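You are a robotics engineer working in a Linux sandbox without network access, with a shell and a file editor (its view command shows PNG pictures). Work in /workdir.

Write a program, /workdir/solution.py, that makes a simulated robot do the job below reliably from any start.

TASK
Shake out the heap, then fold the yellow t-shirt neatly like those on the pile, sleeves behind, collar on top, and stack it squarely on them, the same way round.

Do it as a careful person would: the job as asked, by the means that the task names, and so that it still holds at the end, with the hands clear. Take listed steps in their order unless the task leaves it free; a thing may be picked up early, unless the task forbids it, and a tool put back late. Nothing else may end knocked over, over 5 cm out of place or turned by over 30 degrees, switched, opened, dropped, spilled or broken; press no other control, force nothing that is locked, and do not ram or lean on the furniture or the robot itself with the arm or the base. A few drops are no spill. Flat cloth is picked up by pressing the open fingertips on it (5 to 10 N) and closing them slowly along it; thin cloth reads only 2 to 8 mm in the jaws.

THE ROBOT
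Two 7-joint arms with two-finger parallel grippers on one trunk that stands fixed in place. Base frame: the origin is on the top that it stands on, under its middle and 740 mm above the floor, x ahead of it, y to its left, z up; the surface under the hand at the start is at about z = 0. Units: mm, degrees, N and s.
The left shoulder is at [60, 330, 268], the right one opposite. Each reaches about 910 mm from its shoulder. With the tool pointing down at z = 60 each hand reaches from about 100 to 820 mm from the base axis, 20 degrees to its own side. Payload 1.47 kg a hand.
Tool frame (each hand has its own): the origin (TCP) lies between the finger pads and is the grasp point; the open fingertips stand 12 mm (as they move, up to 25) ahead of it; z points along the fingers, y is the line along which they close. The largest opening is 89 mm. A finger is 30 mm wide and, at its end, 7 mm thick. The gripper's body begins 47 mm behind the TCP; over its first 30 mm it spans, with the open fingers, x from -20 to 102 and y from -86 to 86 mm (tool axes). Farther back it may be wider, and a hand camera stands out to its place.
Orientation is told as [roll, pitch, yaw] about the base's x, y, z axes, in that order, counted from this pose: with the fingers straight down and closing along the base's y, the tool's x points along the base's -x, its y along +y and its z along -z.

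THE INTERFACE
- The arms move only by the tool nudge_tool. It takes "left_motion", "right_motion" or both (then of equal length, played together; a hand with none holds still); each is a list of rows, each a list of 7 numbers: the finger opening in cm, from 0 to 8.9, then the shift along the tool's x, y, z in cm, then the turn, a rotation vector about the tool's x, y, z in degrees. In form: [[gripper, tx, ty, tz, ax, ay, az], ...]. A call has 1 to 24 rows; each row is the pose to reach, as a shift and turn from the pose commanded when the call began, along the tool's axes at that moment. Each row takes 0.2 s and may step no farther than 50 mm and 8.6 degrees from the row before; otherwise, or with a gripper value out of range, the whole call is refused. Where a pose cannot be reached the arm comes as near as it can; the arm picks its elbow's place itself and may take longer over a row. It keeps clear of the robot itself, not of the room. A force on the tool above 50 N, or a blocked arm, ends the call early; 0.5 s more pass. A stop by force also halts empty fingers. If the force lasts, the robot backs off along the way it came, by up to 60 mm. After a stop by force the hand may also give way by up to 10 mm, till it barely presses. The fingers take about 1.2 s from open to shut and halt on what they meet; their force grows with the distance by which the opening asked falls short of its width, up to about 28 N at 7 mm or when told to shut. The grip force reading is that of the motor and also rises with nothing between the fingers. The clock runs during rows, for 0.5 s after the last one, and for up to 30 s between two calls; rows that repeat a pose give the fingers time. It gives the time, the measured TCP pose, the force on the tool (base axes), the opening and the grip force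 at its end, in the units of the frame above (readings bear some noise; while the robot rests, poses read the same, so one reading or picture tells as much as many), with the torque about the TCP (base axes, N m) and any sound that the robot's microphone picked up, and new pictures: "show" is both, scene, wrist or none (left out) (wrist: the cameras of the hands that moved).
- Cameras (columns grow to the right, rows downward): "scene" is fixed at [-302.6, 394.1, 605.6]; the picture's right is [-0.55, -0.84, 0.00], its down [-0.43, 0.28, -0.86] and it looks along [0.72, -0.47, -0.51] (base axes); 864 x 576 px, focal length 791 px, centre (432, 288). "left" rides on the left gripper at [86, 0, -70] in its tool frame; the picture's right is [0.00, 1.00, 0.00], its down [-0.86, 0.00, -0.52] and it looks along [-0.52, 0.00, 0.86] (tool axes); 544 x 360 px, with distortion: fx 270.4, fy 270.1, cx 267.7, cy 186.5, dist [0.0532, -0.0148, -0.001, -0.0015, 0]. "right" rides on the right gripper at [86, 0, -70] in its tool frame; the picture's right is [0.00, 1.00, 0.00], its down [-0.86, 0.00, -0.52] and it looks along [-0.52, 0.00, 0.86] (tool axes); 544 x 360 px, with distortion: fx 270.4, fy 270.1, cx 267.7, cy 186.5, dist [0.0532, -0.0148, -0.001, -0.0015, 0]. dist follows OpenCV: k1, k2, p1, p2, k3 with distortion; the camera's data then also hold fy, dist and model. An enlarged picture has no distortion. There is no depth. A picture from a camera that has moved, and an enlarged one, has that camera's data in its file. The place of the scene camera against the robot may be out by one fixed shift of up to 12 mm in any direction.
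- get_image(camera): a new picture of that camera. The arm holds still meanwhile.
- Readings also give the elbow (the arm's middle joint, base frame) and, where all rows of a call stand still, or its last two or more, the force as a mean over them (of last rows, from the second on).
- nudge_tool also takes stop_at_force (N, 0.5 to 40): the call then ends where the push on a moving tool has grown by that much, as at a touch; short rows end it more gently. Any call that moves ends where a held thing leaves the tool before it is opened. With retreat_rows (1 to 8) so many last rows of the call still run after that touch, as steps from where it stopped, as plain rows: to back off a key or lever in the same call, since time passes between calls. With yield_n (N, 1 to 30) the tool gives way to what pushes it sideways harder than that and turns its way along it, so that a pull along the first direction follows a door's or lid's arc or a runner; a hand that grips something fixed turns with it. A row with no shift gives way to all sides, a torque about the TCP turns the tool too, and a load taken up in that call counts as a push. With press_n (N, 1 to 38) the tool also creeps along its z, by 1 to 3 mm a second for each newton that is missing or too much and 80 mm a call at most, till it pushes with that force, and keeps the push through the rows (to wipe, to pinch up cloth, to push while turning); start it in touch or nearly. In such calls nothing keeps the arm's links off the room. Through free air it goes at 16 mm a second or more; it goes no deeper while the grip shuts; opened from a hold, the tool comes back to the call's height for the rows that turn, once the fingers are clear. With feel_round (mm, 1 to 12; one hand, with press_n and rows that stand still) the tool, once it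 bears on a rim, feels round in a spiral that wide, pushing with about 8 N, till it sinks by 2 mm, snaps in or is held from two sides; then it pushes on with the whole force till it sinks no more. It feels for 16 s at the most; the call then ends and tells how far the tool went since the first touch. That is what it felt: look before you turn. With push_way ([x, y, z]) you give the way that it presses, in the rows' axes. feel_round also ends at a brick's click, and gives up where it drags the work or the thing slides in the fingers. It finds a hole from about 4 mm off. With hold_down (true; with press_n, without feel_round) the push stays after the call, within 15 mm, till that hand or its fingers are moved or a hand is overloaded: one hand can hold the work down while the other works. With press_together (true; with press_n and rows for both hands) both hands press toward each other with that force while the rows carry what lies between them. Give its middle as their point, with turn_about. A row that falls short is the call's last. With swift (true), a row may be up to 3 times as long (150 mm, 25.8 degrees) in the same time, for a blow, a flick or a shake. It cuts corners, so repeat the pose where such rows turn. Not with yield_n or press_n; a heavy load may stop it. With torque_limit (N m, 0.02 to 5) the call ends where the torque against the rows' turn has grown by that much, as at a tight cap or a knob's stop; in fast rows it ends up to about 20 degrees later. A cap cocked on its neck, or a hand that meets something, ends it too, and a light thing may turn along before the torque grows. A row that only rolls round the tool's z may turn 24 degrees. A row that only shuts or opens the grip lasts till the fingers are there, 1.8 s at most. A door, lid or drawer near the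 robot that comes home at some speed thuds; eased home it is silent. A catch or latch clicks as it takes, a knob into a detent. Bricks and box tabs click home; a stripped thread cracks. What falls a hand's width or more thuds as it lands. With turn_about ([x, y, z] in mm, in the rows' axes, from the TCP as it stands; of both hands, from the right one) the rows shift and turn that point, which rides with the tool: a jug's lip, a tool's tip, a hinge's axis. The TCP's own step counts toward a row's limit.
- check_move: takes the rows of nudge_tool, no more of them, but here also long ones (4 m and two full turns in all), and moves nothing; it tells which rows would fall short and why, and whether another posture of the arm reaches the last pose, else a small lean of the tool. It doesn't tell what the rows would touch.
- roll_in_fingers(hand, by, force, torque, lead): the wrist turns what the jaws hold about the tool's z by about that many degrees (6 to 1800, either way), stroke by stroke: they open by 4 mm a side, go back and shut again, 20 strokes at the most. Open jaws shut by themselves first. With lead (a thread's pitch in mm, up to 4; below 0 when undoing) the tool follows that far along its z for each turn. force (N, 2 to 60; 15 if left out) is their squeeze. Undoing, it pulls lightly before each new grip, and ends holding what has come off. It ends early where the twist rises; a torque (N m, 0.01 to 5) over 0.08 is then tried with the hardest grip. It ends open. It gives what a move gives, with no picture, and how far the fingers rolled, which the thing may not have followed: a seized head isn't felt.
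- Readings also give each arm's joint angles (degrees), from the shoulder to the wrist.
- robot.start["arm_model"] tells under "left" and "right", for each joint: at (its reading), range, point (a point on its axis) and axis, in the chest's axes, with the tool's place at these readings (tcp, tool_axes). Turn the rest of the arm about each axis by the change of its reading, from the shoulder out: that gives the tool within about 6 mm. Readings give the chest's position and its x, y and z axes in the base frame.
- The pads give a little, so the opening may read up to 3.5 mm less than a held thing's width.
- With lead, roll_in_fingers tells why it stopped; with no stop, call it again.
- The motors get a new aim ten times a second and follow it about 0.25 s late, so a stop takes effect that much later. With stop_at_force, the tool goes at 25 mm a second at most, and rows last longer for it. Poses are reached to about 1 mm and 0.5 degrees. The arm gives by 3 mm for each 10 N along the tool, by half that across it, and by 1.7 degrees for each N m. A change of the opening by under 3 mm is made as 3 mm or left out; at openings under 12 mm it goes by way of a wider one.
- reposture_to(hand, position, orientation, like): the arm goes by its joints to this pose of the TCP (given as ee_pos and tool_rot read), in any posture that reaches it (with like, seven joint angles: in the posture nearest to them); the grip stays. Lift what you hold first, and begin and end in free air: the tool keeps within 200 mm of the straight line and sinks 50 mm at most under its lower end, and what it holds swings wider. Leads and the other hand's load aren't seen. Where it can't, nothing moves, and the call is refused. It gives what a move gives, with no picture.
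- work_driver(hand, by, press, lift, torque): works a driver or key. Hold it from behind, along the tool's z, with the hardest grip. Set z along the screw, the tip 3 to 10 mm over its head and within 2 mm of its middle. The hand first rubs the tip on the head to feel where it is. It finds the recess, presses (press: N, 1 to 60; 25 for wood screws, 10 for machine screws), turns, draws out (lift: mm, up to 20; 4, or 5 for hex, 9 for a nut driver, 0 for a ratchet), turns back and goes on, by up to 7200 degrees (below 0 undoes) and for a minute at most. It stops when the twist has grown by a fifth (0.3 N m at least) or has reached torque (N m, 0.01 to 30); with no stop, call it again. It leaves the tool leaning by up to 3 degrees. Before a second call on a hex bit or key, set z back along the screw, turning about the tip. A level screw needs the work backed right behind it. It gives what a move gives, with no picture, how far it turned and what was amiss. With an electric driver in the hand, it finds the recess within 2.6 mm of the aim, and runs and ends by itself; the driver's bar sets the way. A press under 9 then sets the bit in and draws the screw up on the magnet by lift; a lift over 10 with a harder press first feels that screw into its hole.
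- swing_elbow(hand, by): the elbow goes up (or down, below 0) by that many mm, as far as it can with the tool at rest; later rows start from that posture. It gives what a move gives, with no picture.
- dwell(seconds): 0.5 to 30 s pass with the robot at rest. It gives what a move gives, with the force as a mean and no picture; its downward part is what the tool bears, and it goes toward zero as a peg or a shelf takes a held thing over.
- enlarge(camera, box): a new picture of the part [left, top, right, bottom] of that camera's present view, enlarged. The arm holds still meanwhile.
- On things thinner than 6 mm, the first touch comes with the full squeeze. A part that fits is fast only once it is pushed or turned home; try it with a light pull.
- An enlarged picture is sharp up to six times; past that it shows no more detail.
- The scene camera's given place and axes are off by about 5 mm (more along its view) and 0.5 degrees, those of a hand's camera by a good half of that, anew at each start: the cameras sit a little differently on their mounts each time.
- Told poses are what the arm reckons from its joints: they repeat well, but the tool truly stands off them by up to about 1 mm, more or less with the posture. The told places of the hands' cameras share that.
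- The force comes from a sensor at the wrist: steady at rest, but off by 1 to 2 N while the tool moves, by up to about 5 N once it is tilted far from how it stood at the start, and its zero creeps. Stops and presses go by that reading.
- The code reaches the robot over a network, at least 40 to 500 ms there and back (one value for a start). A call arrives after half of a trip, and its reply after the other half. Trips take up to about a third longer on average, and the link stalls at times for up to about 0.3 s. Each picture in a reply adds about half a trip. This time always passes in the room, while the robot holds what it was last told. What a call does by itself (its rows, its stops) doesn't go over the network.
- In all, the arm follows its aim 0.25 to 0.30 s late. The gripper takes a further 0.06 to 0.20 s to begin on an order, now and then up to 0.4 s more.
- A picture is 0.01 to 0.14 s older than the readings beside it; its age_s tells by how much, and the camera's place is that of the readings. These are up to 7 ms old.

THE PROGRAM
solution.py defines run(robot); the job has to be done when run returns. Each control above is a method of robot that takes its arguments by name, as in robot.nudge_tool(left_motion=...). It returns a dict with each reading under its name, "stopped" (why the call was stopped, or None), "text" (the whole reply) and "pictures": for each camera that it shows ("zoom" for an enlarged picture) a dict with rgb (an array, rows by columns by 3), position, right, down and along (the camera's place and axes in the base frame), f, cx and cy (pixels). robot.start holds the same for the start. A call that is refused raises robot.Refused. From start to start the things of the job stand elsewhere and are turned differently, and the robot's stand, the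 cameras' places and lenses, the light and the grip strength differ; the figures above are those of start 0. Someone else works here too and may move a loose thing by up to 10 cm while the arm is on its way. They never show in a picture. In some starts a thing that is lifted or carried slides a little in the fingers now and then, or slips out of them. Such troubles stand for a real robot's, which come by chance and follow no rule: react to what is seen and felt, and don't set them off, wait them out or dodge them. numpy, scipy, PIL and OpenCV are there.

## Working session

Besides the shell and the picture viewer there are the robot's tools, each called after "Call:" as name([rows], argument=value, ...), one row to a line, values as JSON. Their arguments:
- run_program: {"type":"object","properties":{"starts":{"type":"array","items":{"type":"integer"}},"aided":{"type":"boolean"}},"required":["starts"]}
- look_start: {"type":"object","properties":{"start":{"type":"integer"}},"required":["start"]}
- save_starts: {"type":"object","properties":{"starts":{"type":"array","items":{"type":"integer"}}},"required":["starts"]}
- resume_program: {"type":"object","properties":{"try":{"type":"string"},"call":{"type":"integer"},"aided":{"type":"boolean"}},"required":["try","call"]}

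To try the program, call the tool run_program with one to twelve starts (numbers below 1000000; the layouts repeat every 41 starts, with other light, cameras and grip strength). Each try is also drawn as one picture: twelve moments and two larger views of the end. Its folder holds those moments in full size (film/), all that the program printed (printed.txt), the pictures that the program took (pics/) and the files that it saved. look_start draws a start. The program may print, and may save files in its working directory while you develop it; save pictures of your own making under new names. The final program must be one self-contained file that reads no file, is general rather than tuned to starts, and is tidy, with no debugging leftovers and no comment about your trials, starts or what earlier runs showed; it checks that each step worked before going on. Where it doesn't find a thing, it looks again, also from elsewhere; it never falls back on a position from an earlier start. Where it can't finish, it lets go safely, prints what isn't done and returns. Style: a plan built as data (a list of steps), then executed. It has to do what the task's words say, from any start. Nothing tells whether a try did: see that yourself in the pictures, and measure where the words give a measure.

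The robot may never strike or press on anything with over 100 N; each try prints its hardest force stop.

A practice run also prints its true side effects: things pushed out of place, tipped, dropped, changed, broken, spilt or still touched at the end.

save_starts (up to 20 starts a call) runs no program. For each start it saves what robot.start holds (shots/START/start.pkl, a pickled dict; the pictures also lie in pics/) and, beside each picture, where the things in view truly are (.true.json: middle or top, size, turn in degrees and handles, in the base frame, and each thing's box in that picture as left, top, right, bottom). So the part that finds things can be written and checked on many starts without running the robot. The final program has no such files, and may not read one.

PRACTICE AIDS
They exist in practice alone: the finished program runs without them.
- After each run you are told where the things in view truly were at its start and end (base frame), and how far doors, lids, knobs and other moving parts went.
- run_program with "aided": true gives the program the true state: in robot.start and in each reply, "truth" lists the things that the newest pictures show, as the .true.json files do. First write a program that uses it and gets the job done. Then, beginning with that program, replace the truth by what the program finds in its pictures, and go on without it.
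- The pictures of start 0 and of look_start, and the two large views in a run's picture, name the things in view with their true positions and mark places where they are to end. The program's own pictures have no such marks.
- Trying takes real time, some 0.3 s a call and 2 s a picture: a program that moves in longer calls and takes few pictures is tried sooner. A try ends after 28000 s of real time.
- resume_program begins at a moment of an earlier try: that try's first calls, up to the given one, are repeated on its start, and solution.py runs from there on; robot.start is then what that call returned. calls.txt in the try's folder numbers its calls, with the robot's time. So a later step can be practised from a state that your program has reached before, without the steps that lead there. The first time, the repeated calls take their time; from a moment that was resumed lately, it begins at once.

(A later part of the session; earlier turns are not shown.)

```bash
cd /workdir; cat dev/e1.py dev/dbg.py
```

```text
BENCH = Grid((20, 620), (-390, 390), 1.5)
def look(H):
    ph = H.photos({h: Pose.at((330, 110 * SIDE[h]), 440, 0, (26, 0), OPEN) for h in HANDS})
    v = TopView(ph, BENCH); H.robot.shirt(); log('LOOK'); H.square_elbows()
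    return Patch(v, v.patches()[0])
def pair(H, x, z, half, like=None, y=0):
    like = like or H.pose
    return {h: eased(h, Pose.at((x, y + SIDE[h] * half), z, like[h].yaw)) for h in HANDS}
def seq(*steps): return {h: [s[h] for s in steps] for h in steps[0]}
def hang(H, spots, closings, z, opening=40, slide=(0, 0), half=None):
    plans = []
    plan = {}
    line = angle_of(spots['left'] - spots['right']); mid = (spots['left'] + spots['right']) / 2
    half = half or np.linalg.norm(spots['left'] - spots['right']) / 2
    for h in HANDS:
        p = H.pinch_pose(h, spots[h], closings[h], opening)
        yaw = p.yaw + 90 - line
        up = eased(h, p.but(xy=p.xy + slide, z=110, grip=0))
        plan[h] = [p, up, eased(h, Pose.at((310, SIDE[h] * half), z, yaw))]
    ways = H.approach([plan])
    H.pinch({h: w[0] for h, w in ways.items()}, slide=slide)
    H.move({h: w[1:] for h, w in ways.items()}); H.check_hold(HANDS)
    return half
def stretch(H, z):
    H.play(H.divide(seq(pair(H, 310, z, 270)), 10, 7), stop_at_force=2)
    return (H.pose['left'].y - H.pose['right'].y) / 2 - 5
def shake(H, z, half):
    pts = [(340, z - 50), (280, z + 30), (340, z - 50), (280, z + 30), (310, z), (310, z)]
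    like = dict(H.pose)
    H.move({h: [like[h].but(x=x, y=SIDE[h] * half, z=zz) for x, zz in pts] for h in HANDS}, step=140, swift=True)
def lay(H, x0, z0, x1, half, sweep=0, opening=45):
    n = 4
    steps = [pair(H, x0, z0 + 15, half)] + [pair(H, x0 + (x1 - x0) * k / n * 0.96, z0 + (42 - z0) * k / n, half) for k in range(n + 1)] + [pair(H, x1, 33, half)]
    if H.room(seq(*steps)) < 18:
        log('lay room', H.room(seq(*steps)), why(H, seq(*steps)))
        for h in HANDS: H.raise_elbow(h)
        log('lay room', H.room(seq(*steps)))
    H.move(seq(*steps), step=35); H.check_hold(HANDS)
    let_go(H, HANDS, np.array([np.sign(x1 - x0), 0]) * sweep, opening)
def let_go(H, hands, sweep, opening=45):
    if np.any(sweep):
        H.move({h: [H.pose[h].but(grip=opening)] for h in hands})
        H.move({h: [H.pose[h].but(xy=H.pose[h].xy + sweep), H.pose[h].but(xy=H.pose[h].xy + 1.2 * sweep).raised(25), H.hover(h, H.pose[h].but(xy=H.pose[h].xy + sweep))] for h in hands}, step=18)
    else: H.release(hands, opening)
def by_tips(H, P, outward):
    a, b = sorted(P.far_ends(), key=lambda p: -p[1])
    g = {h: P.inward(t, 24) for h, t in zip(HANDS, (a, b))}
    hang(H, {h: g[h][0] for h in g}, {h: across(a - b) for h in g}, 410, 44, half=max(150, np.linalg.norm(a - b) / 2 - 35))
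    half = stretch(H, 410); shake(H, 410, half)
    if outward: lay(H, 110, 375, 480, half)
    else: lay(H, 530, 375, 180, half)
def by_hem(H, P, hem_near, outward, opening=40, inset=15, along=True, sweep=0):
    d = np.array([-1.0 if hem_near else 1.0, 0])
    c = {h: P.tip(d + [0, SIDE[h] * 0.8]) for h in HANDS}
    e = unit(c['left'] - c['right']); n = across(e); n = n * -np.sign(n @ d)
    spots = {}
    for h in HANDS:
        q = c[h] - e * SIDE[h] * (22 if along else 28) + n * 60
        spots[h] = P.edge(q, -n) + n * inset
    log('hem', c['left'], c['right'], spots['left'], spots['right'])
    half = hang(H, spots, {h: n if along else e for h in HANDS}, 465, opening, slide=n * opening / 2 if along else (0, 0))
    half += 2 if along else -12
    shake(H, 465, half)
    if outward: lay(H, 100, 440, 485, half, sweep)
    else: lay(H, 525, 440, 130, half, sweep)
def fold(H, spots, point, n, opening, inset, along, lean0, lean1, sweep, z0, z1, rise=0.8):
    plans = []
    slide = n * opening / 2 if along else np.zeros(2)
    order = sorted(spots, key=lambda p: -p[1])
    if abs(n[1]) > abs(n[0]):
        far = sorted(spots, key=lambda p: -p[0]); order = far if n[1] < 0 else far[::-1]
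    for pts, splay in [(o, sp) for o in (order, order[::-1]) for sp in (0, 12)]:
        plan = {}
        for h, p in zip(HANDS, pts):
            away = across(n) * np.sign((2 * p - pts[0] - pts[1]) @ across(n)) * splay
            p = p + n * inset
            first = H.pinch_pose(h, p, n if along else across(n), opening, z0)
            if lean0: first = H.touching(p, z0, first.yaw, -n * lean0, opening)
            if splay: first = H.touching(p, z0, first.yaw, first.lean + away * (1 if along else 0.5), opening)
            q = p + slide; r = (point - q) @ n
            way = [first]
            for t in np.linspace(0, 1, 7)[1:]:
                th = np.pi * t
                lean = -n * lean0 * (1 - t) + n * lean1 * t + away
                xy = q + n * r * (1 - np.cos(th)); z = z0 + (z1 - z0) * t + rise * r * np.sin(th) + 6 * np.sin(th)
                lean = eased(h, H.touching(xy, z, first.yaw, lean)).lean
                way.append(H.touching(xy, z, first.yaw, lean))
            plan[h] = way + [H.hover(h, way[-1].but(xy=way[-1].xy + n * sweep, grip=36))]
        plans.append(plan)
    ways = H.approach(plans)
    H.pinch({h: w[0] for h, w in ways.items()}, slide=slide)
    H.move({h: w[1:-1] for h, w in ways.items()}, step=25); H.check_hold(HANDS)
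    let_go(H, HANDS, n * sweep, 36)
def stack(H, P, F, fold_u, face_up, mode):
    pile = max((t for t in H.robot.piles), key=lambda t: t['centre'][2])
    c = np.array(pile['centre'][:2]); back = -heading(pile['yaw'] + 90)
    h = 'left' if c[1] > 0 else 'right'
    global WORKPLACE_X
    WORKPLACE_X = (-400, 630) if h == 'left' else (-180, 800)
    H.go_to({OTHER[h]: Pose.at((330, 260 * SIDE[OTHER[h]]), 380, 25 * SIDE[OTHER[h]], (26, 0), OPEN)})
    out = F  # direction from packet middle to the fold edge
    e = P.edge(P.middle, out) if hasattr(P, 'edge') else P
    log('fold edge', e, 'pile', c, back)
    yaw = angle_of(out) - 90
    if mode == 0: opening, inset, lean = 64, 22, 0
    if mode == 1: opening, inset, lean = 50, 32, 45
    if mode == 2: opening, inset, lean = 50, 35, 0
    if mode == 3: opening, inset, lean = 60, 32, 27
    first = H.touching(e - out * inset, 0 if mode != 2 else 15, yaw, out * lean, opening)
    if lean:
        low = first.place + first.axes[:, 2] * finger_reach(opening)
        first = first.but(xy=first.xy)
    turn = wrap(angle_of(back) - angle_of(out)) if face_up else wrap(angle_of(back) - angle_of(out) + 180)
    yaw1 = yaw + turn
    end = c + back * (114 - 12)
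    lean1 = back * (lean if h == 'right' else min(lean, 25))
    top = np.array([310.0, e[1] + 20 * SIDE[h]]); begin = c - back * 130
    az0, az1 = angle_of(top - SHOULDER[h]), angle_of(begin - SHOULDER[h])
    rise = [eased(h, H.touching(xy, z, yaw, out * lean * k)) for xy, z, k in ((e - out * 15, 50, 0.8), (e - out * 50, 150, 0.4), (top, 290, 0))]
    n = int(np.ceil(abs(az1 - az0) / 32)); ts = np.arange(1, n) / n
    mid = []
    for t in ts:
        d = heading(az0 + (az1 - az0) * t)
        mid.append(H.touching(SHOULDER[h] + d * 330, 305, yaw + turn * t, d * 18))
    down = []
    for t in np.linspace(0, 1, 5):
        xy = begin * (1 - t) + end * t; d = unit(xy - SHOULDER[h])
        d = unit([max(d[0], 0.2), d[1]]); k = np.clip((380 - np.linalg.norm(xy - SHOULDER[h])) / 5, 0, 22)
        p = H.touching(xy, 285 * (1 - t) + 48 * t, yaw1, lean1 * t + d * k * (1 - t))
        down.append(H.touching(xy, 285 * (1 - t) + 48 * t, yaw1, eased(h, p, d).lean))
    plans = []
    for extra in (0, -360 * np.sign(turn)):
        plans.append({h: [first] + rise + [p.but(yaw=p.yaw + extra * t) for p, t in zip(mid, ts)] + [p.but(yaw=p.yaw + extra) for p in down]})
    breaks = list(range(4, 5 + n))
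    way = H.approach(plans, breaks)[h]
    if lean:
        pre = way[0].but(xy=way[0].xy + out * 35)
        H.move({h: [pre.raised(60), pre.raised(25), pre.raised(6)]})
        H.play(H.divide({h: [pre.raised(-8)]}, 4, 5), stop_at_force=3)
        z = H.pose[h].z + 2.5
        H.move({h: [H.pose[h].but(z=z), way[0].but(z=z)]}, step=10)
        H.move({h: [H.pose[h].but(grip=0)]})
    else:
        H.move({h: [way[0].raised(30 if mode == 0 else 12)]})
        H.play({h: [H.pose[h]] * 6 + [H.pose[h].but(grip=0)]}, press_n=7)
    H.move({h: way[1:4]}, step=25, show='both')
    for k in breaks[:-1]:
        H.raise_elbow(h); H.move({h: way[k:k + 1]}, step=30)
    H.robot.get_image(camera='scene'); H.robot.shirt()
    H.raise_elbow(h); H.move({h: way[breaks[-1]:]}, step=22)
    H.move({h: [H.pose[h].but(grip=50)]})
    p = H.pose[h]
    H.move({h: [p.but(xy=p.xy + back * (25 if lean else 0)).raised(20), eased(h, p.raised(120))]}, step=20)
    H.raise_elbow(h); xy = np.array([max(c[0] - 20, 260), c[1]]); H.photos({h: Pose.at(xy, 380, angle_of(xy - SHOULDER[h]) + 35 * SIDE[h], heading(angle_of(xy - SHOULDER[h]) + 35 * SIDE[h]) * 28, OPEN)}); H.robot.shirt()
    H.robot.get_image(camera='scene')
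def run(robot):
    R = Spy(robot); H = Hands(R)
    V = [1, 2, 5, 7, 4, 18, 0, 3, 8, 6, 9, 11].index(START)
    G = [dict(opening=40, inset=12, along=True, lean0=0, lean1=0, sweep=35), dict(opening=32, inset=10, along=True, lean0=0, lean1=0, sweep=25),
         dict(opening=46, inset=14, along=True, lean0=0, lean1=0, sweep=50), dict(opening=40, inset=12, along=True, lean0=0, lean1=0, sweep=0)][V % 4]
    try:
        R.piles = []
        side = 'left' if START in (0, 1, 2, 3, 5, 6, 7) else 'right'
        H.photos({side: Pose.at((320, 500 * SIDE[side]), 400, 25 if side == 'left' else -50, (28, 0), OPEN)})
        R.piles = [t for t in H.reply['truth'] if t['name'].startswith('folded')]
        by_tips(H, look(H), True)
        P = look(H)
        if R.face_down(): by_hem(H, P, True, False)
        else:
            by_tips(H, P, False); by_hem(H, look(H), False, True)
        P = look(H)
        F, miss = fit_outline(P, body_edges(), 205, [0, 180]); log('frame', F.collar, F.angle, 'miss', np.abs(miss).mean(), np.abs(miss).max())
        R.enlarge(camera='left', box=[130, 40, 400, 320])
        for s in (1, -1):
            uu, vv = F.local(P.rim); k = uu < ARMPIT; us = np.clip(uu[k][np.argmax(s * vv[k])], 90, 150) - [5, 25, 15][V % 3]
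            spots = [P.edge(F.place(u, 0), s * F.side) for u in (us, SHIRT_LENGTH - 28)]
            log('SIDE', s, *spots)
            fold(H, spots, F.place(0, s * 97), -s * F.side, z0=3, z1=14, **G)
            P = look(H)
        collar_over = V % 2 == 0 or V in (3, 7)
        top, bottom = P.tip(-F.along) @ F.along, P.tip(F.along) @ F.along
        line = F.collar + F.along * (top - F.collar @ F.along + 222)
        n = F.along if collar_over else -F.along
        spots = [P.edge(F.place(200, v), -n) for v in (72, -72)]
        log('HALF', collar_over, *spots)
        g = dict(G); g['lean1'] = 0 if (n[0] < 0 or START in (0, 1, 2, 3, 5, 6, 7)) else g['lean1']
        fold(H, spots, line, n, z0=8, z1=22, **g)
        P = look(H)
        stack(H, P, -n, 222, collar_over, (V // 2 + V) % 4)
    except Setback as e:
        log('SETBACK', e); print('setback', e)
        R.get_image(camera='scene')


import os, time, json
START = int(os.getcwd().split('start')[-1].split('_')[0]) if 'start' in os.getcwd() else 0
LOG = open('log.txt', 'a'); T0 = time.time()
def log(*a):
    LOG.write(' '.join(str(np.round(x, 1).tolist()) if isinstance(x, (np.ndarray, float, np.floating)) else str(x) for x in a) + '\n'); LOG.flush()
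class Spy:
    def __init__(s, r): s.r = r; s.start = r.start; s.Refused = r.Refused; s.n = 0; s.truth = {t['name']: t for t in r.start.get('truth') or []}
    def __getattr__(s, name):
        def call(**k):
            s.n += 1
            try: d = getattr(s.r, name)(**k)
            except s.r.Refused as e:
                log(f'#{s.n} {name} REFUSED', e); raise
            for t in d.get('truth') or []: s.truth[t['name']] = t
            if name == 'check_move' and 'every' in d['text']: pass
            elif name == 'check_move': log(f'#{s.n} check', d['text'][:260].replace('\n', ';'))
            elif 'left_ee_pos' in d:
                hs = [h for h in HANDS if h + '_motion' in k or k.get('hand') == h]
                log(f"#{s.n} [{time.time()-T0:.0f}s t={d['time']}] {name[:5]}", {a: b for a, b in k.items() if 'motion' not in a and b != 'none'} or '', 'STOP ' + d['stopped'] if d['stopped'] else '',
                    *[f"| {h[0]} {np.round(d[h+'_ee_pos']).astype(int).tolist()} {np.round(d[h+'_tool_rot']).astype(int).tolist()} F{d[h+'_force']} w{d[h+'_width']} e{d[h+'_elbow'][0]:.0f} j{d[h+'_joint angles'][0]:.0f},{d[h+'_joint angles'][3]:.0f},{d[h+'_joint angles'][6]:.0f}" for h in hs])
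                if 'short' in d['text']: log('    SHORT', d['text'].split('time:')[0][:300])
                if 'sound' in d['text'] or 'heard' in d['text']: log('    SOUND', [l for l in d['text'].split('\n') if 'sound' in l or 'heard' in l])
            return d
        return call
    def shirt(s):
        t = s.truth.get('yellow t-shirt')
        if t: log('    truth', t['own_corners'], 'neck', t['neck'], 'open', t['lies_open'], 'top', t['top_z'])
        return t
    def face_down(s):
        c = np.array(s.truth['yellow t-shirt']['own_corners'])[:, :2]
        return (c[:, 0] * np.roll(c[:, 1], -1) - c[:, 1] * np.roll(c[:, 0], -1)).sum() < 0
_room = Arms.room
def room(s, *ways):
    r = _room(s, *ways); s.tried = getattr(s, 'tried', []) + [(r, ways)]; s.rooms = getattr(s, 'rooms', []) + [round(r)]; return r
Arms.room = room
_roomiest = Hands.roomiest
def roomiest(s, *a):
    s.rooms = []; s.tried = []; t = time.process_time(); r = _roomiest(s, *a)
    if len(s.rooms) > 1 or r is None or s.rooms[0] < 25: log('    rooms', s.rooms, f'{time.process_time()-t:.1f}s')
    if s.rooms and max(s.rooms) < 12: log('    why', why(s, *max(s.tried, key=lambda p: p[0])[1]))
    return r
Hands.roomiest = roomiest
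def why(H, *stages):
    poses = dict(H.pose); Q = {h: H.joints(h) for h in HANDS}; out = []
    for sn, ways in enumerate(stages):
        tracks = H.divide(ways, 45, 14, poses); n = len(next(iter(tracks.values()))); B = {}
        for h in HANDS:
            q = Q[h]; bs = []; worst = (999,); T = tracks.get(h, [poses[h]] * n); qs = []
            if sn and h in ways: q = H.arm[h].elbow_raised(q)
            for i, p in enumerate(T):
                q, b, sl = H.arm[h].follow(q, [p]); bs.append(b[0]); qs.append(np.round(q).astype(int).tolist())
                if sl < worst[0]: worst = (round(sl), i, qs[-1], np.round(p).astype(int).tolist())
            B[h] = np.array(bs); Q[h] = q; poses[h] = T[-1]
            if worst[0] < 3: out.append((sn, h, 'joint', worst))
            r = Arm.RADII; fx = fixed_balls(); k = len(Arm.HAND_BALLS)
            for name, g in (('fixed', np.linalg.norm(B[h][:, :k, None] - fx[:, :3], axis=3) - r[:k, None] - fx[:, 3]), ('rear', B[h][..., 0] - r - WORKPLACE_X[0]), ('front', WORKPLACE_X[1] - B[h][..., 0] - r), ('table', B[h][:, :1, 2] - r[0])):
                if g.min() < 15:
                    i = np.unravel_index(g.argmin(), g.shape); out.append((sn, h, name, round(g.min()), [int(x) for x in i], np.round(T[i[0]]).astype(int).tolist(), qs[i[0]]))
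        g = np.linalg.norm(B['left'][:, :, None] - B['right'][:, None], axis=3) - r[:, None] - r
        if g.min() < 15:
            i = np.unravel_index(g.argmin(), g.shape); out.append((sn, 'arms', round(g.min()), [int(x) for x in i], [np.round(t[i[0]]).astype(int).tolist() for t in tracks.values()]))
    return out
```

```bash
cd /workdir; cat dev/looks.py dev/off.py dev/sheet.py dev/fake.py; cat runs/011_start0/log.txt | cut -c1-260 | head -70
```

```text
# looks.py cols res slice runs... : two-hand look mosaics
import sys; sys.path.insert(0,'/workdir/dev')
from top import *
cols=int(sys.argv[1]); res=float(sys.argv[2]); sel=eval('slice(%s)'%sys.argv[3]); ims=[]
W=[int(x) for x in __import__('os').environ.get('WIN','60,560,-260,260').split(',')]
for r in sys.argv[4:]:
    P=[p for p in pairs(r) if len(p)==2 and load(p[0])['position'][2]>450][sel]
    row=[top(p,*W,res=res) for p in P]
    if row and __import__('os').environ.get('PAD','1')=='1': row+=[row[0]*0]*(-len(row)%cols)
    ims+=row
tile(ims,cols,'/workdir/pics/a.jpg')
import sys,glob,json,os
sys.path.insert(0,'/workdir/dev')
from top import load,pairs,tile
import numpy as np,cv2
def lib(*parts):
    G={'__name__':'lib'}
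    for f in sorted(glob.glob('/workdir/src/[a-y]_*.py')):
        if not parts or os.path.basename(f)[0] in parts: exec(compile(open(f).read(),f,'exec'),G)
    return G
def rgb(view):
    pts=view.grid.points(view.z)
    ims=np.array([p.pick(np.asarray(p.picture['rgb']),pts) for p in view.photos])
    k=view.trust.argmax(0)
    return np.take_along_axis(ims,k[None,:,:,None],0)[0].copy()
def px(grid,p): 
    i=(grid.corner-np.asarray(p)[:2])/grid.cell
    return int(round(i[1])),int(round(i[0]))
def outline(im,mask,col=(255,0,0)):
    cs,_=cv2.findContours(mask.astype('u1'),cv2.RETR_LIST,cv2.CHAIN_APPROX_NONE); cv2.drawContours(im,cs,-1,col,1)
def poly(im,grid,P,col=(0,255,255),closed=True):
    cv2.polylines(im,[np.array([px(grid,p) for p in P])],closed,col,1)
def label(im,t,y=12): cv2.putText(im,t,(3,y),0,.42,(0,255,255))
import sys,glob
from PIL import Image, ImageDraw
out=sys.argv[1]; cols=int(sys.argv[2]); w=int(sys.argv[3]); fs=sys.argv[4:]
h=w*2//3
im=Image.new('RGB',(cols*w,((len(fs)+cols-1)//cols)*h))
for i,f in enumerate(fs):
    a=Image.open(f).convert('RGB'); k=min(w/a.width,h/a.height); a=a.resize((int(a.width*k),int(a.height*k)),Image.LANCZOS)
    im.paste(a,((i%cols)*w,(i//cols)*h)); ImageDraw.Draw(im).text(((i%cols)*w+4,(i//cols)*h+4),'/'.join(f.split('/')[-3:]),fill='cyan')
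im.save(out,quality=90)
# kinematic stand-in for the robot: catches Python errors and row-limit violations before a real try
import sys,os,pickle,glob,json
sys.path.insert(0,'/workdir/dev')
from top import load,pairs
import numpy as np
from scipy.spatial.transform import Rotation as Rot
R0=np.diag([-1.,1,-1])
from types import SimpleNamespace as NS
class Fake:
    class Refused(Exception): pass
    def __init__(s,start,looks):
        s.start=pickle.load(open(f'/workdir/shots/{start}/start.pkl','rb')); s.d=dict(s.start); s.looks=looks; s.k=0
        s.d['truth']=s.start['truth']=json.load(open(os.environ.get('TRUTH','/workdir/shots/3/pics/000_scene.true.json'))); s.d['time']=0
        if not isinstance(s.d['truth'],list): s.d['truth']=s.start['truth']=s.d['truth']['things']
    def check_move(s,**k):
        for h in('left','right'): assert len(k.get(h+'_motion',[]))<=24
        return {'text':'every row is in reach'}
    def nudge_tool(s,show='none',**k):
        d=s.d=dict(s.d); d['stopped']=None; d['text']=''; lim=3 if k.get('swift') else 1
        hs=[h for h in('left','right') if h+'_motion' in k]
        assert len({len(k[h+'_motion']) for h in hs})==1
        for h in hs:
            r=np.array(k[h+'_motion']); assert 1<=len(r)<=24,len(r); assert r[:,0].min()>=0 and r[:,0].max()<=8.9
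            assert np.linalg.norm(np.diff(np.vstack([[0,0,0],r[:,1:4]]),axis=0),axis=1).max()<=5*lim
            q=Rot.from_rotvec(np.vstack([[0,0,0],r[:,4:]]),degrees=True); assert np.degrees((q[:-1].inv()*q[1:]).magnitude()).max()<=8.6*lim
            e=r[len(r)//2] if 'stop_at_force' in k else r[-1]
            if 'stop_at_force' in k: d['stopped']='force'
            R=Rot.from_euler('xyz',d[h+'_tool_rot'],degrees=True).as_matrix()@R0
            p0=np.array(d[h+'_ee_pos']); d[h+'_ee_pos']=(np.array(d[h+'_ee_pos'])+R@e[1:4]*10).tolist()
            d[h+'_tool_rot']=Rot.from_matrix(R@Rot.from_rotvec(e[4:],degrees=True).as_matrix()@R0).as_euler('xyz',degrees=True).tolist(); d[h+'_width']=max(4,e[0]*10)
            arm=s.G['Arm'](s.start['arm_model'][h],s.start['chest position']); tr=[]
            for e in r[:len(r)//2+1] if 'stop_at_force' in k else r: tr.append(NS(place=p0+R@e[1:4]*10,axes=R@Rot.from_rotvec(e[4:],degrees=True).as_matrix(),grip=0))
            q,b,_=arm.follow(np.array(d[h+'_joint angles']),tr); d[h+'_joint angles']=q.tolist(); d[h+'_elbow']=b[-1,-1].tolist()
        d['time']=round(d['time']+.2*len(r)+.7,1)
        if show!='none':
            P=s.looks[min(s.k,len(s.looks)-1)]; s.k+=len(hs)==2
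            d['pictures']={('left' if 'left' in f else 'right'):load(f) for f in P}
        return d
    def reposture_to(s,hand,position,orientation,like):
        d=s.d=dict(s.d); arm=s.G['Arm'](s.start['arm_model'][hand],s.start['chest position'])
        q,b,_=arm.follow(np.array(like),[NS(place=np.array(position),axes=Rot.from_euler('xyz',orientation,degrees=True).as_matrix()@R0,grip=0)]*4)
        d[hand+'_joint angles']=q.tolist(); d[hand+'_elbow']=b[-1,-1].tolist(); return d
    def swing_elbow(s,hand,by):
        d=s.d=dict(s.d); arm=s.G['Arm'](s.start['arm_model'][hand],s.start['chest position'])
        q=arm.elbow_raised(np.array(d[hand+'_joint angles'])); d[hand+'_joint angles']=q.tolist(); d[hand+'_elbow']=arm.chain(q)[2][3].tolist(); return d
    def enlarge(s,**k): return dict(s.d,pictures={'zoom':s.d['pictures']['left']})
    def get_image(s,**k): return s.d
    def dwell(s,**k): return s.d
if __name__=='__main__':
    st=int(sys.argv[1]); looks=[pairs('/workdir/runs/'+a.split(':')[0])[int(i)] for a in sys.argv[2:] for i in a.split(':')[1].split(',')]
    os.makedirs(f'/tmp/f_start{st}',exist_ok=True); os.chdir(f'/tmp/f_start{st}'); open('log.txt','w')
    G={'__name__':'sol'}; exec(compile(open('/workdir/solution.py').read(),'/workdir/solution.py','exec'),G); Fake.G=G; G['run'](Fake(st,looks))
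#2 [2s t=2.6] nudge {'show': 'wrist', 'swift': True}  | l [320, 499, 400] [12, 25, 28] F[-0.1, -0.1, 0.2] w88.8 e45 j68,95,-149
#4 [5s t=5.9] nudge {'show': 'wrist', 'swift': True}  | l [330, 110, 438] [0, 26, 0] F[0.1, 0.1, -0.1] w88.8 e103 j86,85,-143 | r [330, -110, 440] [0, 26, 0] F[-0.2, -0.3, -0.3] w88.8 e95 j30,84,-146
    truth [[223.0, 121.0, 1.0], [232.0, 49.0, 1.0], [129.0, -7.0, 1.0], [304.0, 97.0, 1.0]] neck [205.0, -42.0, 5.0] open 0.2 top 111.0
LOOK
#5 [6s t=8.0] repos {'hand': 'left', 'position': [329.8, 109.9, 438.5], 'orientation': [0.2, 25.9, 0.1], 'like': [70.0, -4.0, -37.400000000000006, 84.8, 12.0, 119.6, -142.7]}  | l [330, 110, 439] [0, 26, 0] F[0.1, 0.0, 0.1] w88.8 e99 j69,85,-144
#6 [7s t=9.9] repos {'hand': 'right', 'position': [330.0, -109.8, 439.7], 'orientation': [0.0, 26.1, 0.0], 'like': [70.0, -4.0, -41.0, 84.1, 12.0, 120.8, -146.1]}  | r [330, -110, 440] [0, 26, 0] F[0.0, -0.1, -0.1] w88.8 e98 j61,84,-145
    rooms [16, 25] 0.1s
#8 [11s t=15.5] nudge {'swift': True}  | l [297, 101, 111] [0, 0, -149] F[0.1, 0.1, -0.1] w43.9 e29 j36,155,72 | r [139, -8, 111] [0, 0, -149] F[0.0, -0.3, -0.2] w43.9 e4 j44,154,34
#9 [15s t=17.0] nudge   | l [297, 102, 31] [0, 0, -149] F[0.0, 0.0, 0.9] w44.5 e93 j34,158,75 | r [138, -6, 31] [0, 0, -149] F[-0.2, 0.2, 0.2] w43.9 e69 j38,157,44
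#10 [46s t=20.2] nudge {'press_n': 7}  | l [298, 101, 30] [0, 0, -149] F[-0.4, -0.9, 6.7] w6.8 e95 j34,158,75 | r [140, -6, 27] [0, 0, -148] F[1.0, -0.1, 5.5] w5.2 e74 j38,157,45
#11 [120s t=23.3] nudge   | l [307, 148, 408] [0, 0, -93] F[0.1, 0.0, -0.7] w6.4 e-45 j20,115,117 | r [309, -150, 410] [0, 0, -93] F[0.2, 0.4, 0.0] w5.2 e-11 j43,115,-48
#12 [200s t=26.8] nudge {'stop_at_force': 2} STOP stopped in row 7 (right hand): the force on the tool changed by as much as was asked; the commanded pose now lies on the row's line, as far along as the tool got | l [308, 203, 409] [-4, 0, -93] F[0.0, -2.0, -0
#13 [222s t=29.0] nudge {'swift': True}  | l [310, 199, 410] [-5, 0, -93] F[0.0, -1.1, -0.5] w6.4 e-44 j18,115,110 | r [310, -199, 410] [-5, 0, -93] F[0.0, 0.7, 0.0] w5.2 e-16 j42,115,-54
lay room 6.0 [(0, 'left', 'rear', 6, [5, 13], [110, 198, 375, 267, 42, 0, 0], [20, -41, 5, 131, 23, 128, 117])]
#14 [235s t=30.3] swing {'hand': 'right', 'by': 200}  | r [310, -199, 410] [-5, 0, -93] F[0.0, 0.8, 0.0] w5.2 e-16 j42,115,-54
lay room 6.0
#15 [304s t=36.1] nudge   | l [481, 197, 35] [0, 0, -93] F[-0.8, -0.5, 3.0] w6.4 e182 j9,135,107 | r [481, -198, 33] [0, 0, -93] F[-0.3, 0.5, 0.1] w4.8 e174 j34,135,-76
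#16 [322s t=37.8] nudge   | l [481, 198, 33] [0, 0, -93] F[0.0, -0.1, 0.4] w45.2 e183 j9,135,107 | r [480, -198, 33] [0, 0, -93] F[-0.1, -0.2, 0.0] w44.9 e173 j34,135,-76
#17 [335s t=39.4] nudge   | l [480, 198, 118] [0, 0, -93] F[-0.1, 0.0, 0.1] w45.2 e127 j9,133,105 | r [480, -198, 118] [0, 0, -93] F[0.4, 0.5, 0.0] w44.9 e125 j35,132,-71
#19 [346s t=44.9] nudge {'show': 'wrist', 'swift': True}  | l [331, 110, 440] [0, 26, 0] F[0.0, -0.1, 0.0] w88.8 e96 j24,84,-147 | r [330, -109, 440] [0, 26, 0] F[0.0, 0.0, -0.3] w88.8 e96 j42,84,-146
    truth [[219.0, 176.0, 11.0], [226.0, -140.0, 8.0], [489.0, -199.0, 18.0], [486.0, 203.0, 7.0]] neck [380.0, 16.0, 2.0] open 0.6 top 29.0
LOOK
#20 [349s t=47.5] repos {'hand': 'left', 'position': [331.1, 109.8, 440.5], 'orientation': [0.0, 26.1, -0.2], 'like': [70.0, -4.0, -41.2, 83.6, 12.0, 121.0, -146.6]}  | l [331, 110, 441] [0, 26, 0] F[0.0, -0.3, 0.1] w88.8 e98 j51,84,-146
#21 [351s t=49.1] repos {'hand': 'right', 'position': [329.7, -109.1, 439.6], 'orientation': [-0.1, 25.9, 0.2], 'like': [70.0, -4.0, -40.3, 84.2, 12.0, 120.4, -145.7]}  | r [330, -109, 440] [0, 26, 0] F[-0.1, 0.1, -0.3] w88.8 e98 j62,84,-145
#23 [358s t=54.1] nudge {'swift': True}  | l [239, 162, 111] [6, -5, 125] F[0.5, -0.2, 0.1] w44.5 e-31 j33,165,-23 | r [494, -192, 111] [0, 0, 125] F[0.1, 0.0, 0.4] w43.6 e137 j52,129,67
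#24 [366s t=55.6] nudge   | l [239, 160, 31] [0, 0, 125] F[0.0, -0.2, -0.1] w44.5 e24 j33,173,-18 | r [494, -192, 30] [0, 0, 125] F[-0.2, -0.3, 0.6] w43.6 e176 j47,131,60
#25 [403s t=58.8] nudge {'press_n': 7}  | l [240, 158, 27] [0, 0, 125] F[-0.8, -1.3, 7.4] w4.0 e30 j33,174,-19 | r [496, -190, 26] [-1, 0, 125] F[1.8, 0.8, 6.5] w6.4 e180 j46,131,59
#26 [452s t=61.7] nudge   | l [310, 204, 409] [4, 0, 89] F[0.0, -0.5, 0.2] w4.0 e-27 j36,115,-60 | r [310, -204, 408] [4, 1, 89] F[0.1, 0.6, -0.5] w6.4 e-10 j48,116,126
#27 [490s t=64.5] nudge {'stop_at_force': 2} STOP stopped in row 5 (right hand): the force on the tool changed by as much as was asked; the commanded pose now lies on the row's line, as far along as the tool got | l [310, 241, 411] [8, 0, 89] F[0.0, -1.4, 0.1]
#28 [519s t=66.7] nudge {'swift': True}  | l [310, 236, 409] [8, 0, 89] F[-0.1, -1.0, -0.1] w4.0 e-28 j35,115,-65 | r [310, -236, 410] [8, 0, 89] F[0.3, 1.1, -0.3] w6.4 e-12 j46,114,122
#29 [563s t=70.4] nudge   | l [425, 236, 272] [0, 0, 90] F[0.2, -1.0, 0.0] w4.0 e23 j32,129,-71 | r [425, -236, 271] [1, 0, 89] F[0.0, 0.9, -0.3] w6.4 e32 j46,129,114
#30 [613s t=73.8] nudge   | l [180, 238, 33] [20, 0, 89] F[0.2, -1.2, 0.3] w4.0 e6 j39,177,-67 | r [180, -235, 33] [20, 0, 89] F[0.1, 0.7, 0.2] w6.4 e17 j48,177,120
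#31 [640s t=76.0] nudge   | l [180, 238, 34] [20, 0, 89] F[-0.5, -0.5, 2.2] w44.9 e5 j39,177,-66 | r [180, -236, 33] [20, 0, 89] F[-0.2, 0.0, -0.1] w45.2 e16 j48,177,120
#32 [658s t=77.7] nudge   | l [181, 238, 119] [32, 0, 89] F[0.0, -0.5, -0.1] w44.9 e-15 j38,164,-68 | r [180, -236, 118] [32, 0, 89] F[0.0, -0.2, -0.1] w45.2 e-3 j48,164,119
#34 [671s t=83.3] nudge {'show': 'wrist', 'swift': True}  | l [330, 109, 438] [0, 26, 0] F[-0.2, -0.4, 0.0] w88.8 e98 j59,84,-145 | r [332, -109, 438] [0, 26, 0] F[-0.1, 0.0, -0.2] w88.8 e285 j149,82,-92
    truth [[168.0, 264.0, 3.0], [302.0, 13.0, 1.0], [123.0, -204.0, 13.0], [431.0, 101.0, 6.0]] neck [356.0, -142.0, 2.0] open 0.6 top 32.0
LOOK
#35 [675s t=86.8] repos {'hand': 'right', 'position': [331.7, -108.8, 438.3], 'orientation': [-0.2, 26.3, 0.1], 'like': [70.0, -4.0, 21.799999999999997, 81.9, 12.0, 127.5, -92.1]}  | r [332, -109, 438] [0, 26, 0] F[0.0, 0.1, 0.2] w88.8 e100 j56,84,-146
hem [435.1, 117.2] [400.6, -108.4] [422.9, 96.8] [389.1, -84.4]
#37 [682s t=92.6] nudge {'swift': True}  | l [422, 97, 112] [0, 0, 81] F[-0.1, -0.5, 0.1] w39.6 e113 j52,134,-67 | r [389, -84, 113] [0, 0, 81] F[-0.1, 0.1, 0.1] w40.0 e98 j36,139,136
#38 [688s t=94.2] nudge   | l [424, 97, 31] [0, 0, 81] F[-0.3, -0.7, 0.2] w39.6 e147 j55,137,-74 | r [389, -84, 30] [0, 0, 82] F[-0.1, 0.1, 0.2] w40.0 e147 j36,142,135
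#39 [713s t=96.3] nudge {'press_n': 7}  | l [406, 99, 27] [0, 0, 81] F[1.0, -0.9, 5.1] w3.6 e140 j56,140,-72 | r [372, -80, 27] [0, 0, 81] F[1.6, -0.2, 4.8] w4.0 e141 j37,144,138
#40 [776s t=99.6] nudge   | l [309, 94, 464] [0, 0, 92] F[-0.2, -0.6, -0.3] w3.6 e40 j58,97,-41 | r [309, -89, 463] [0, 1, 92] F[0.0, 0.3, -0.7] w4.0 e23 j39,96,131
#41 [815s t=101.7] nudge {'swift': True}  | l [310, 95, 465] [0, 0, 92] F[-0.2, -0.7, 0.0] w3.6 e41 j59,97,-41 | r [310, -94, 465] [0, 1, 92] F[-0.3, 0.4, -0.3] w4.0 e22 j40,97,130
#42 [860s t=105.3] nudge   | l [215, 94, 316] [0, 0, 92] F[-0.3, -0.5, -0.2] w3.6 e-9 j60,136,-30 | r [216, -94, 316] [0, 0, 92] F[0.0, 0.2, 0.0] w4.0 e-55 j43,136,137
#43 [903s t=108.7] nudge   | l [485, 94, 33] [0, 0, 92] F[-0.4, -0.7, 0.1] w3.6 e179 j48,124,-69 | r [485, -94, 33] [0, 0, 92] F[-0.4, 0.2, 0.3] w4.0 e195 j31,125,117
#44 [921s t=110.6] nudge   | l [485, 94, 33] [0, 0, 92] F[-0.4, -0.5, 0.2] w45.2 e178 j48,125,-69 | r [484, -94, 33] [0, 0, 92] F[-0.3, 0.1, 0.1] w44.5 e195 j31,125,117
#45 [931s t=112.1] nudge   | l [485, 94, 118] [0, 0, 92] F[-0.2, -0.7, 0.2] w45.2 e145 j50,122,-64 | r [485, -95, 117] [0, 0, 92] F[0.2, 0.1, 0.1] w44.5 e154 j31,122,117
#47 [939s t=117.7] nudge {'show': 'wrist', 'swift': True}  | l [331, 110, 441] [0, 26, 0] F[-0.3, -0.6, -0.2] w88.4 e98 j48,84,-146 | r [329, -111, 440] [0, 26, 0] F[-0.1, 0.2, -0.5] w88.8 e94 j29,84,-146
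    truth [[243.0, 113.0, 1.0], [127.0, -54.0, 2.0], [237.0, -144.0, 3.0], [503.0, 98.0, 9.0]] neck [455.0, -146.0, 2.0] open 0.7 top 47.0
LOOK
#48 [941s t=119.7] repos {'hand': 'left', 'position': [330.8, 109.9, 440.9], 'orientation': [0.2, 26.2, -0.1], 'like': [70.0, -4.0, -40.400000000000006, 83.6, 12.0, 121.0, -145.6]}  | l [331, 110, 441] [0, 26, 0] F[-0.3, -0.6, -0.1] w88.4 e98 j48,84,-146
#49 [944s t=121.6] repos {'hand': 'right', 'position': [329.5, -110.7, 440.3], 'orientation': [0.1, 26.0, 0.1], 'like': [70.0, -4.0, -41.2, 84.3, 12.0, 120.7, -146.4]}  | r [329, -110, 441] [0, 26, 0] F[-0.2, 0.2, -0.2] w88.8 e98 j65,84,-145
frame [84.2, 5.1] -6.4 miss 15.5 41.9
SIDE 1 [245.6, 144.0] [496.4, 119.0]
    rooms [-13, 26] 0.1s
#52 [952s t=127.8] nudge {'swift': True}  | l [495, 104, 112] [0, 0, -6] F[-0.1, -0.6, 0.3] w45.6 e154 j44,122,-163 | r [244, 130, 110] [0, 0, 174] F[0.1, 0.1, -0.2] w46.4 e122 j52,121,78
#53 [959s t=129.3] nudge   | l [495, 106, 30] [0, 0, -6] F[-0.1, -0.8, 0.6] w45.6 e188 j43,124,-167 | r [245, 130, 31] [0, 0, 174] F[0.0, -0.4, 0.5] w46.4 e147 j54,123,81
#54 [983s t=131.5] nudge {'press_n': 7}  | l [494, 82, 27] [0, 0, -6] F[-0.4, 1.3, 7.0] w3.2 e190 j44,122,-164 | r [243, 110, 30] [0, 0, 174] F[0.2, 2.1, 6.3] w4.0 e142 j52,128,80
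#55 [1009s t=133.6] nudge   | l [484, 33, 37] [0, 0, -6] F[-0.2, -0.5, 1.2] w3.2 e187 j47,117,-158 | r [236, 61, 38] [1, 0, 173] F[-0.1, 0.6, 1.4] w4.0 e124 j50,137,78
#56 [1028s t=135.4] nudge   | l [484, 33, 36] [0, 0, -6] F[-0.1, -0.5, 0.3] w36.4 e188 j47,117,-158 | r [236, 60, 37] [1, 0, 173] F[-0.3, -0.1, 0.2] w36.0 e124 j50,137,78
#57 [1050s t=138.2] nudge   | l [479, -16, 122] [0, 0, -6] F[-0.3, -0.6, 0.0] w36.4 e165 j52,108,-151 | r [230, 11, 122] [0, 0, 173] F[-0.1, -0.1, -0.1] w36.0 e57 j47,144,68
    rooms [-13, -14, 34] 0.1s
#59 [1060s t=143.3] nudge {'show': 'wrist', 'swift': True}  | l [331, 110, 440] [0, 26, 0] F[-0.4, -0.6, -0.1] w88.8 e97 j45,84,-146 | r [332, -110, 440] [0, 26, 0] F[-0.2, 0.2, -0.4] w88.8 e100 j70,84,-144
    truth [[225.0, 54.0, 36.0], [128.0, -54.0, 2.0], [237.0, -144.0, 3.0], [472.0, -5.0, 13.0]] neck [452.0, -150.0, 2.0] open 0.6 top 47.0
LOOK
#60 [1063s t=145.4] repos {'hand': 'left', 'position': [331.0, 110.4, 440.0], 'orientation': [-0.1, 26.1, -0.1], 'like': [70.0, -4.0, -40.6, 84.1, 12.0, 120.6, -145.8]}  | l [331, 111, 440] [0, 26, 0] F[-0.4, -0.2, 0.0] w88.8 e100 j67,84,-145
SIDE -1 [216.6, -115.4] [467.3, -141.4]
    rooms [7, 47] 0.1s
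#62 [1070s t=151.1] nudge {'swift': True}  | l [217, -102, 112] [0, 0, -6] F[-0.5, -0.7, 0.4] w45.6 e86 j78,129,-118 | r [468, -126, 110] [0, 0, 174] F[0.0, 0.1, 0.1] w45.6 e133 j49,129,29
```

```bash
cd /workdir; python dev/looks.py 6 2.2 0:6 runs/011_start0 runs/011_start3 runs/011_start8 runs/011_start6 runs/011_start9 runs/011_start11; ls -la pics/a.jpg
```

```text
-rw-r--r-- 1 agent agent 839076 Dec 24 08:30 pics/a.jpgTraceback (most recent call last):
  File "/workdir/dev/looks.py", line 4, in <module>
    cols=int(sys.argv[1]); res=float(sys.argv[2]); sel=eval('slice(%s)'%sys.argv[3]); ims=[]
                                                       ~~~~^^^^^^^^^^^^^^^^^^^^^^^^^
  File "<string>", line 1
    slice(0:6)
           ^
SyntaxError: invalid syntax
```

```bash
cd /workdir; WIN=40,580,-300,300 python dev/looks.py 6 2.0 0,6 runs/011_start0 runs/011_start3 runs/011_start8 runs/011_start6 runs/011_start9 runs/011_start11; ls -la pics/a.jpg
```

```text
-rw-r--r-- 1 agent agent 799691 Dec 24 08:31 pics/a.jpg
```

View /workdir/pics/a.jpg

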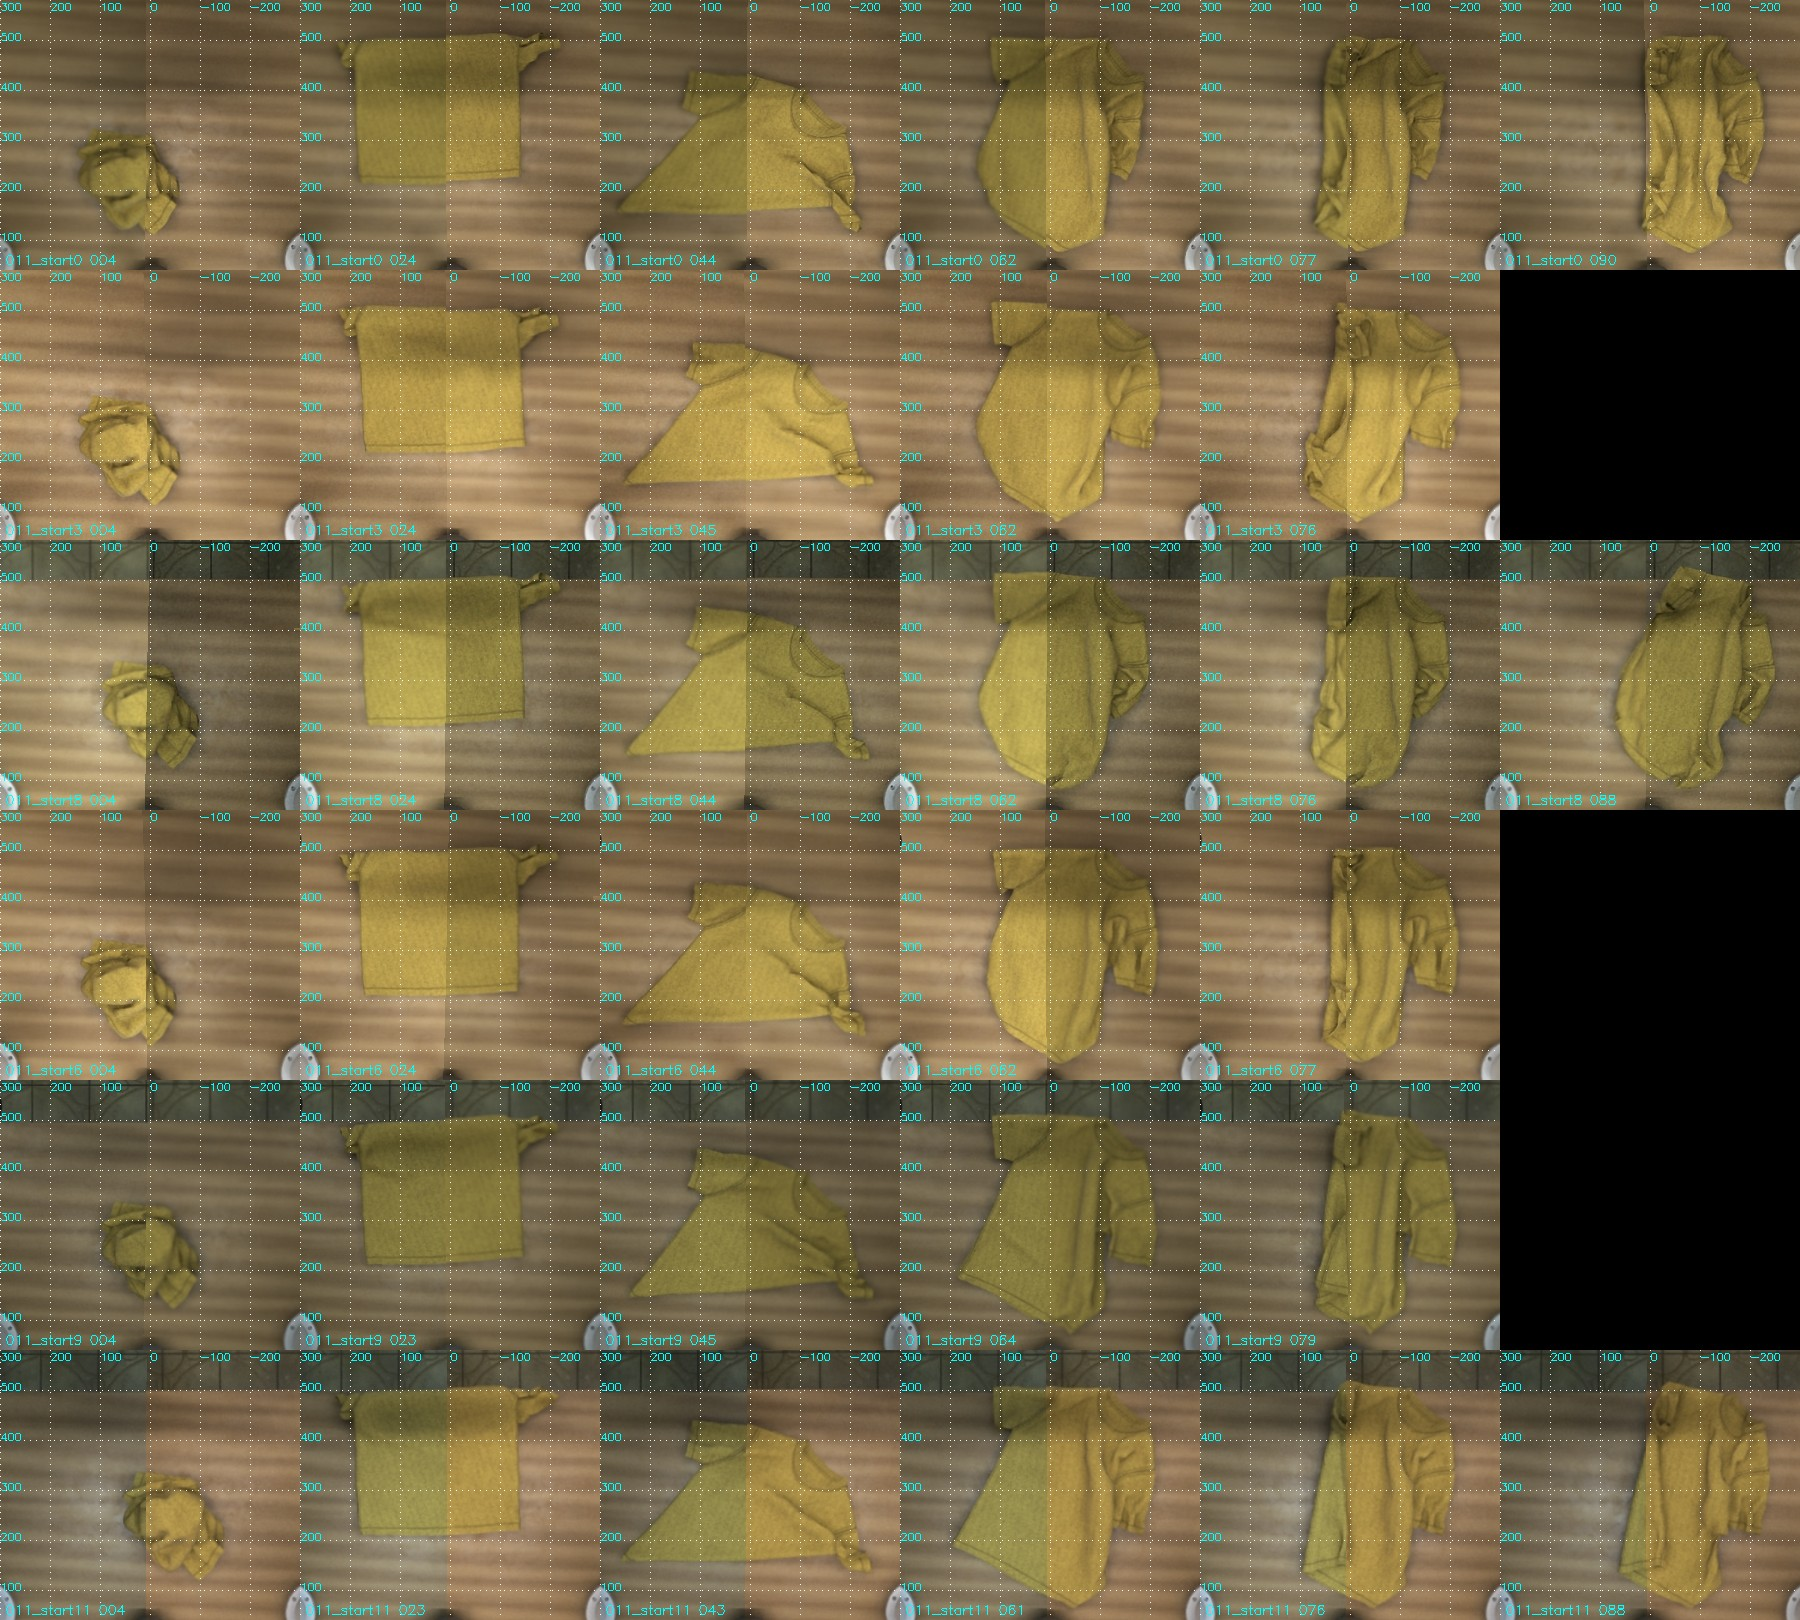

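```bash
cd /workdir; for s in 1 2 18 4; do ls runs/011_start$s/pics/*.png | tail -7 | tr '\n' ' '; echo; done; python dev/sheet.py pics/b.jpg 4 480 $(for s in 1 2 18; do ls runs/011_start$s/pics/*.png | tail -5 | sed -n '1,5p' | grep -v xxx | awk 'NR!=99' | tail -4; done)
```

```text
runs/011_start1/pics/081_left.png runs/011_start1/pics/081_right.png runs/011_start1/pics/093_left.png runs/011_start1/pics/093_scene.png runs/011_start1/pics/097_scene.png runs/011_start1/pics/105_left.png runs/011_start1/pics/106_scene.png 
runs/011_start2/pics/081_left.png runs/011_start2/pics/081_right.png runs/011_start2/pics/094_left.png runs/011_start2/pics/094_scene.png runs/011_start2/pics/098_scene.png runs/011_start2/pics/105_left.png runs/011_start2/pics/106_scene.png 
runs/011_start18/pics/084_left.png runs/011_start18/pics/084_right.png runs/011_start18/pics/098_right.png runs/011_start18/pics/098_scene.png runs/011_start18/pics/109_scene.png runs/011_start18/pics/117_right.png runs/011_start18/pics/118_scene.png 
runs/011_start4/pics/067_left.png runs/011_start4/pics/067_right.png runs/011_start4/pics/080_left.png runs/011_start4/pics/080_right.png runs/011_start4/pics/092_right.png runs/011_start4/pics/092_scene.png runs/011_start4/pics/100_scene.png 
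```

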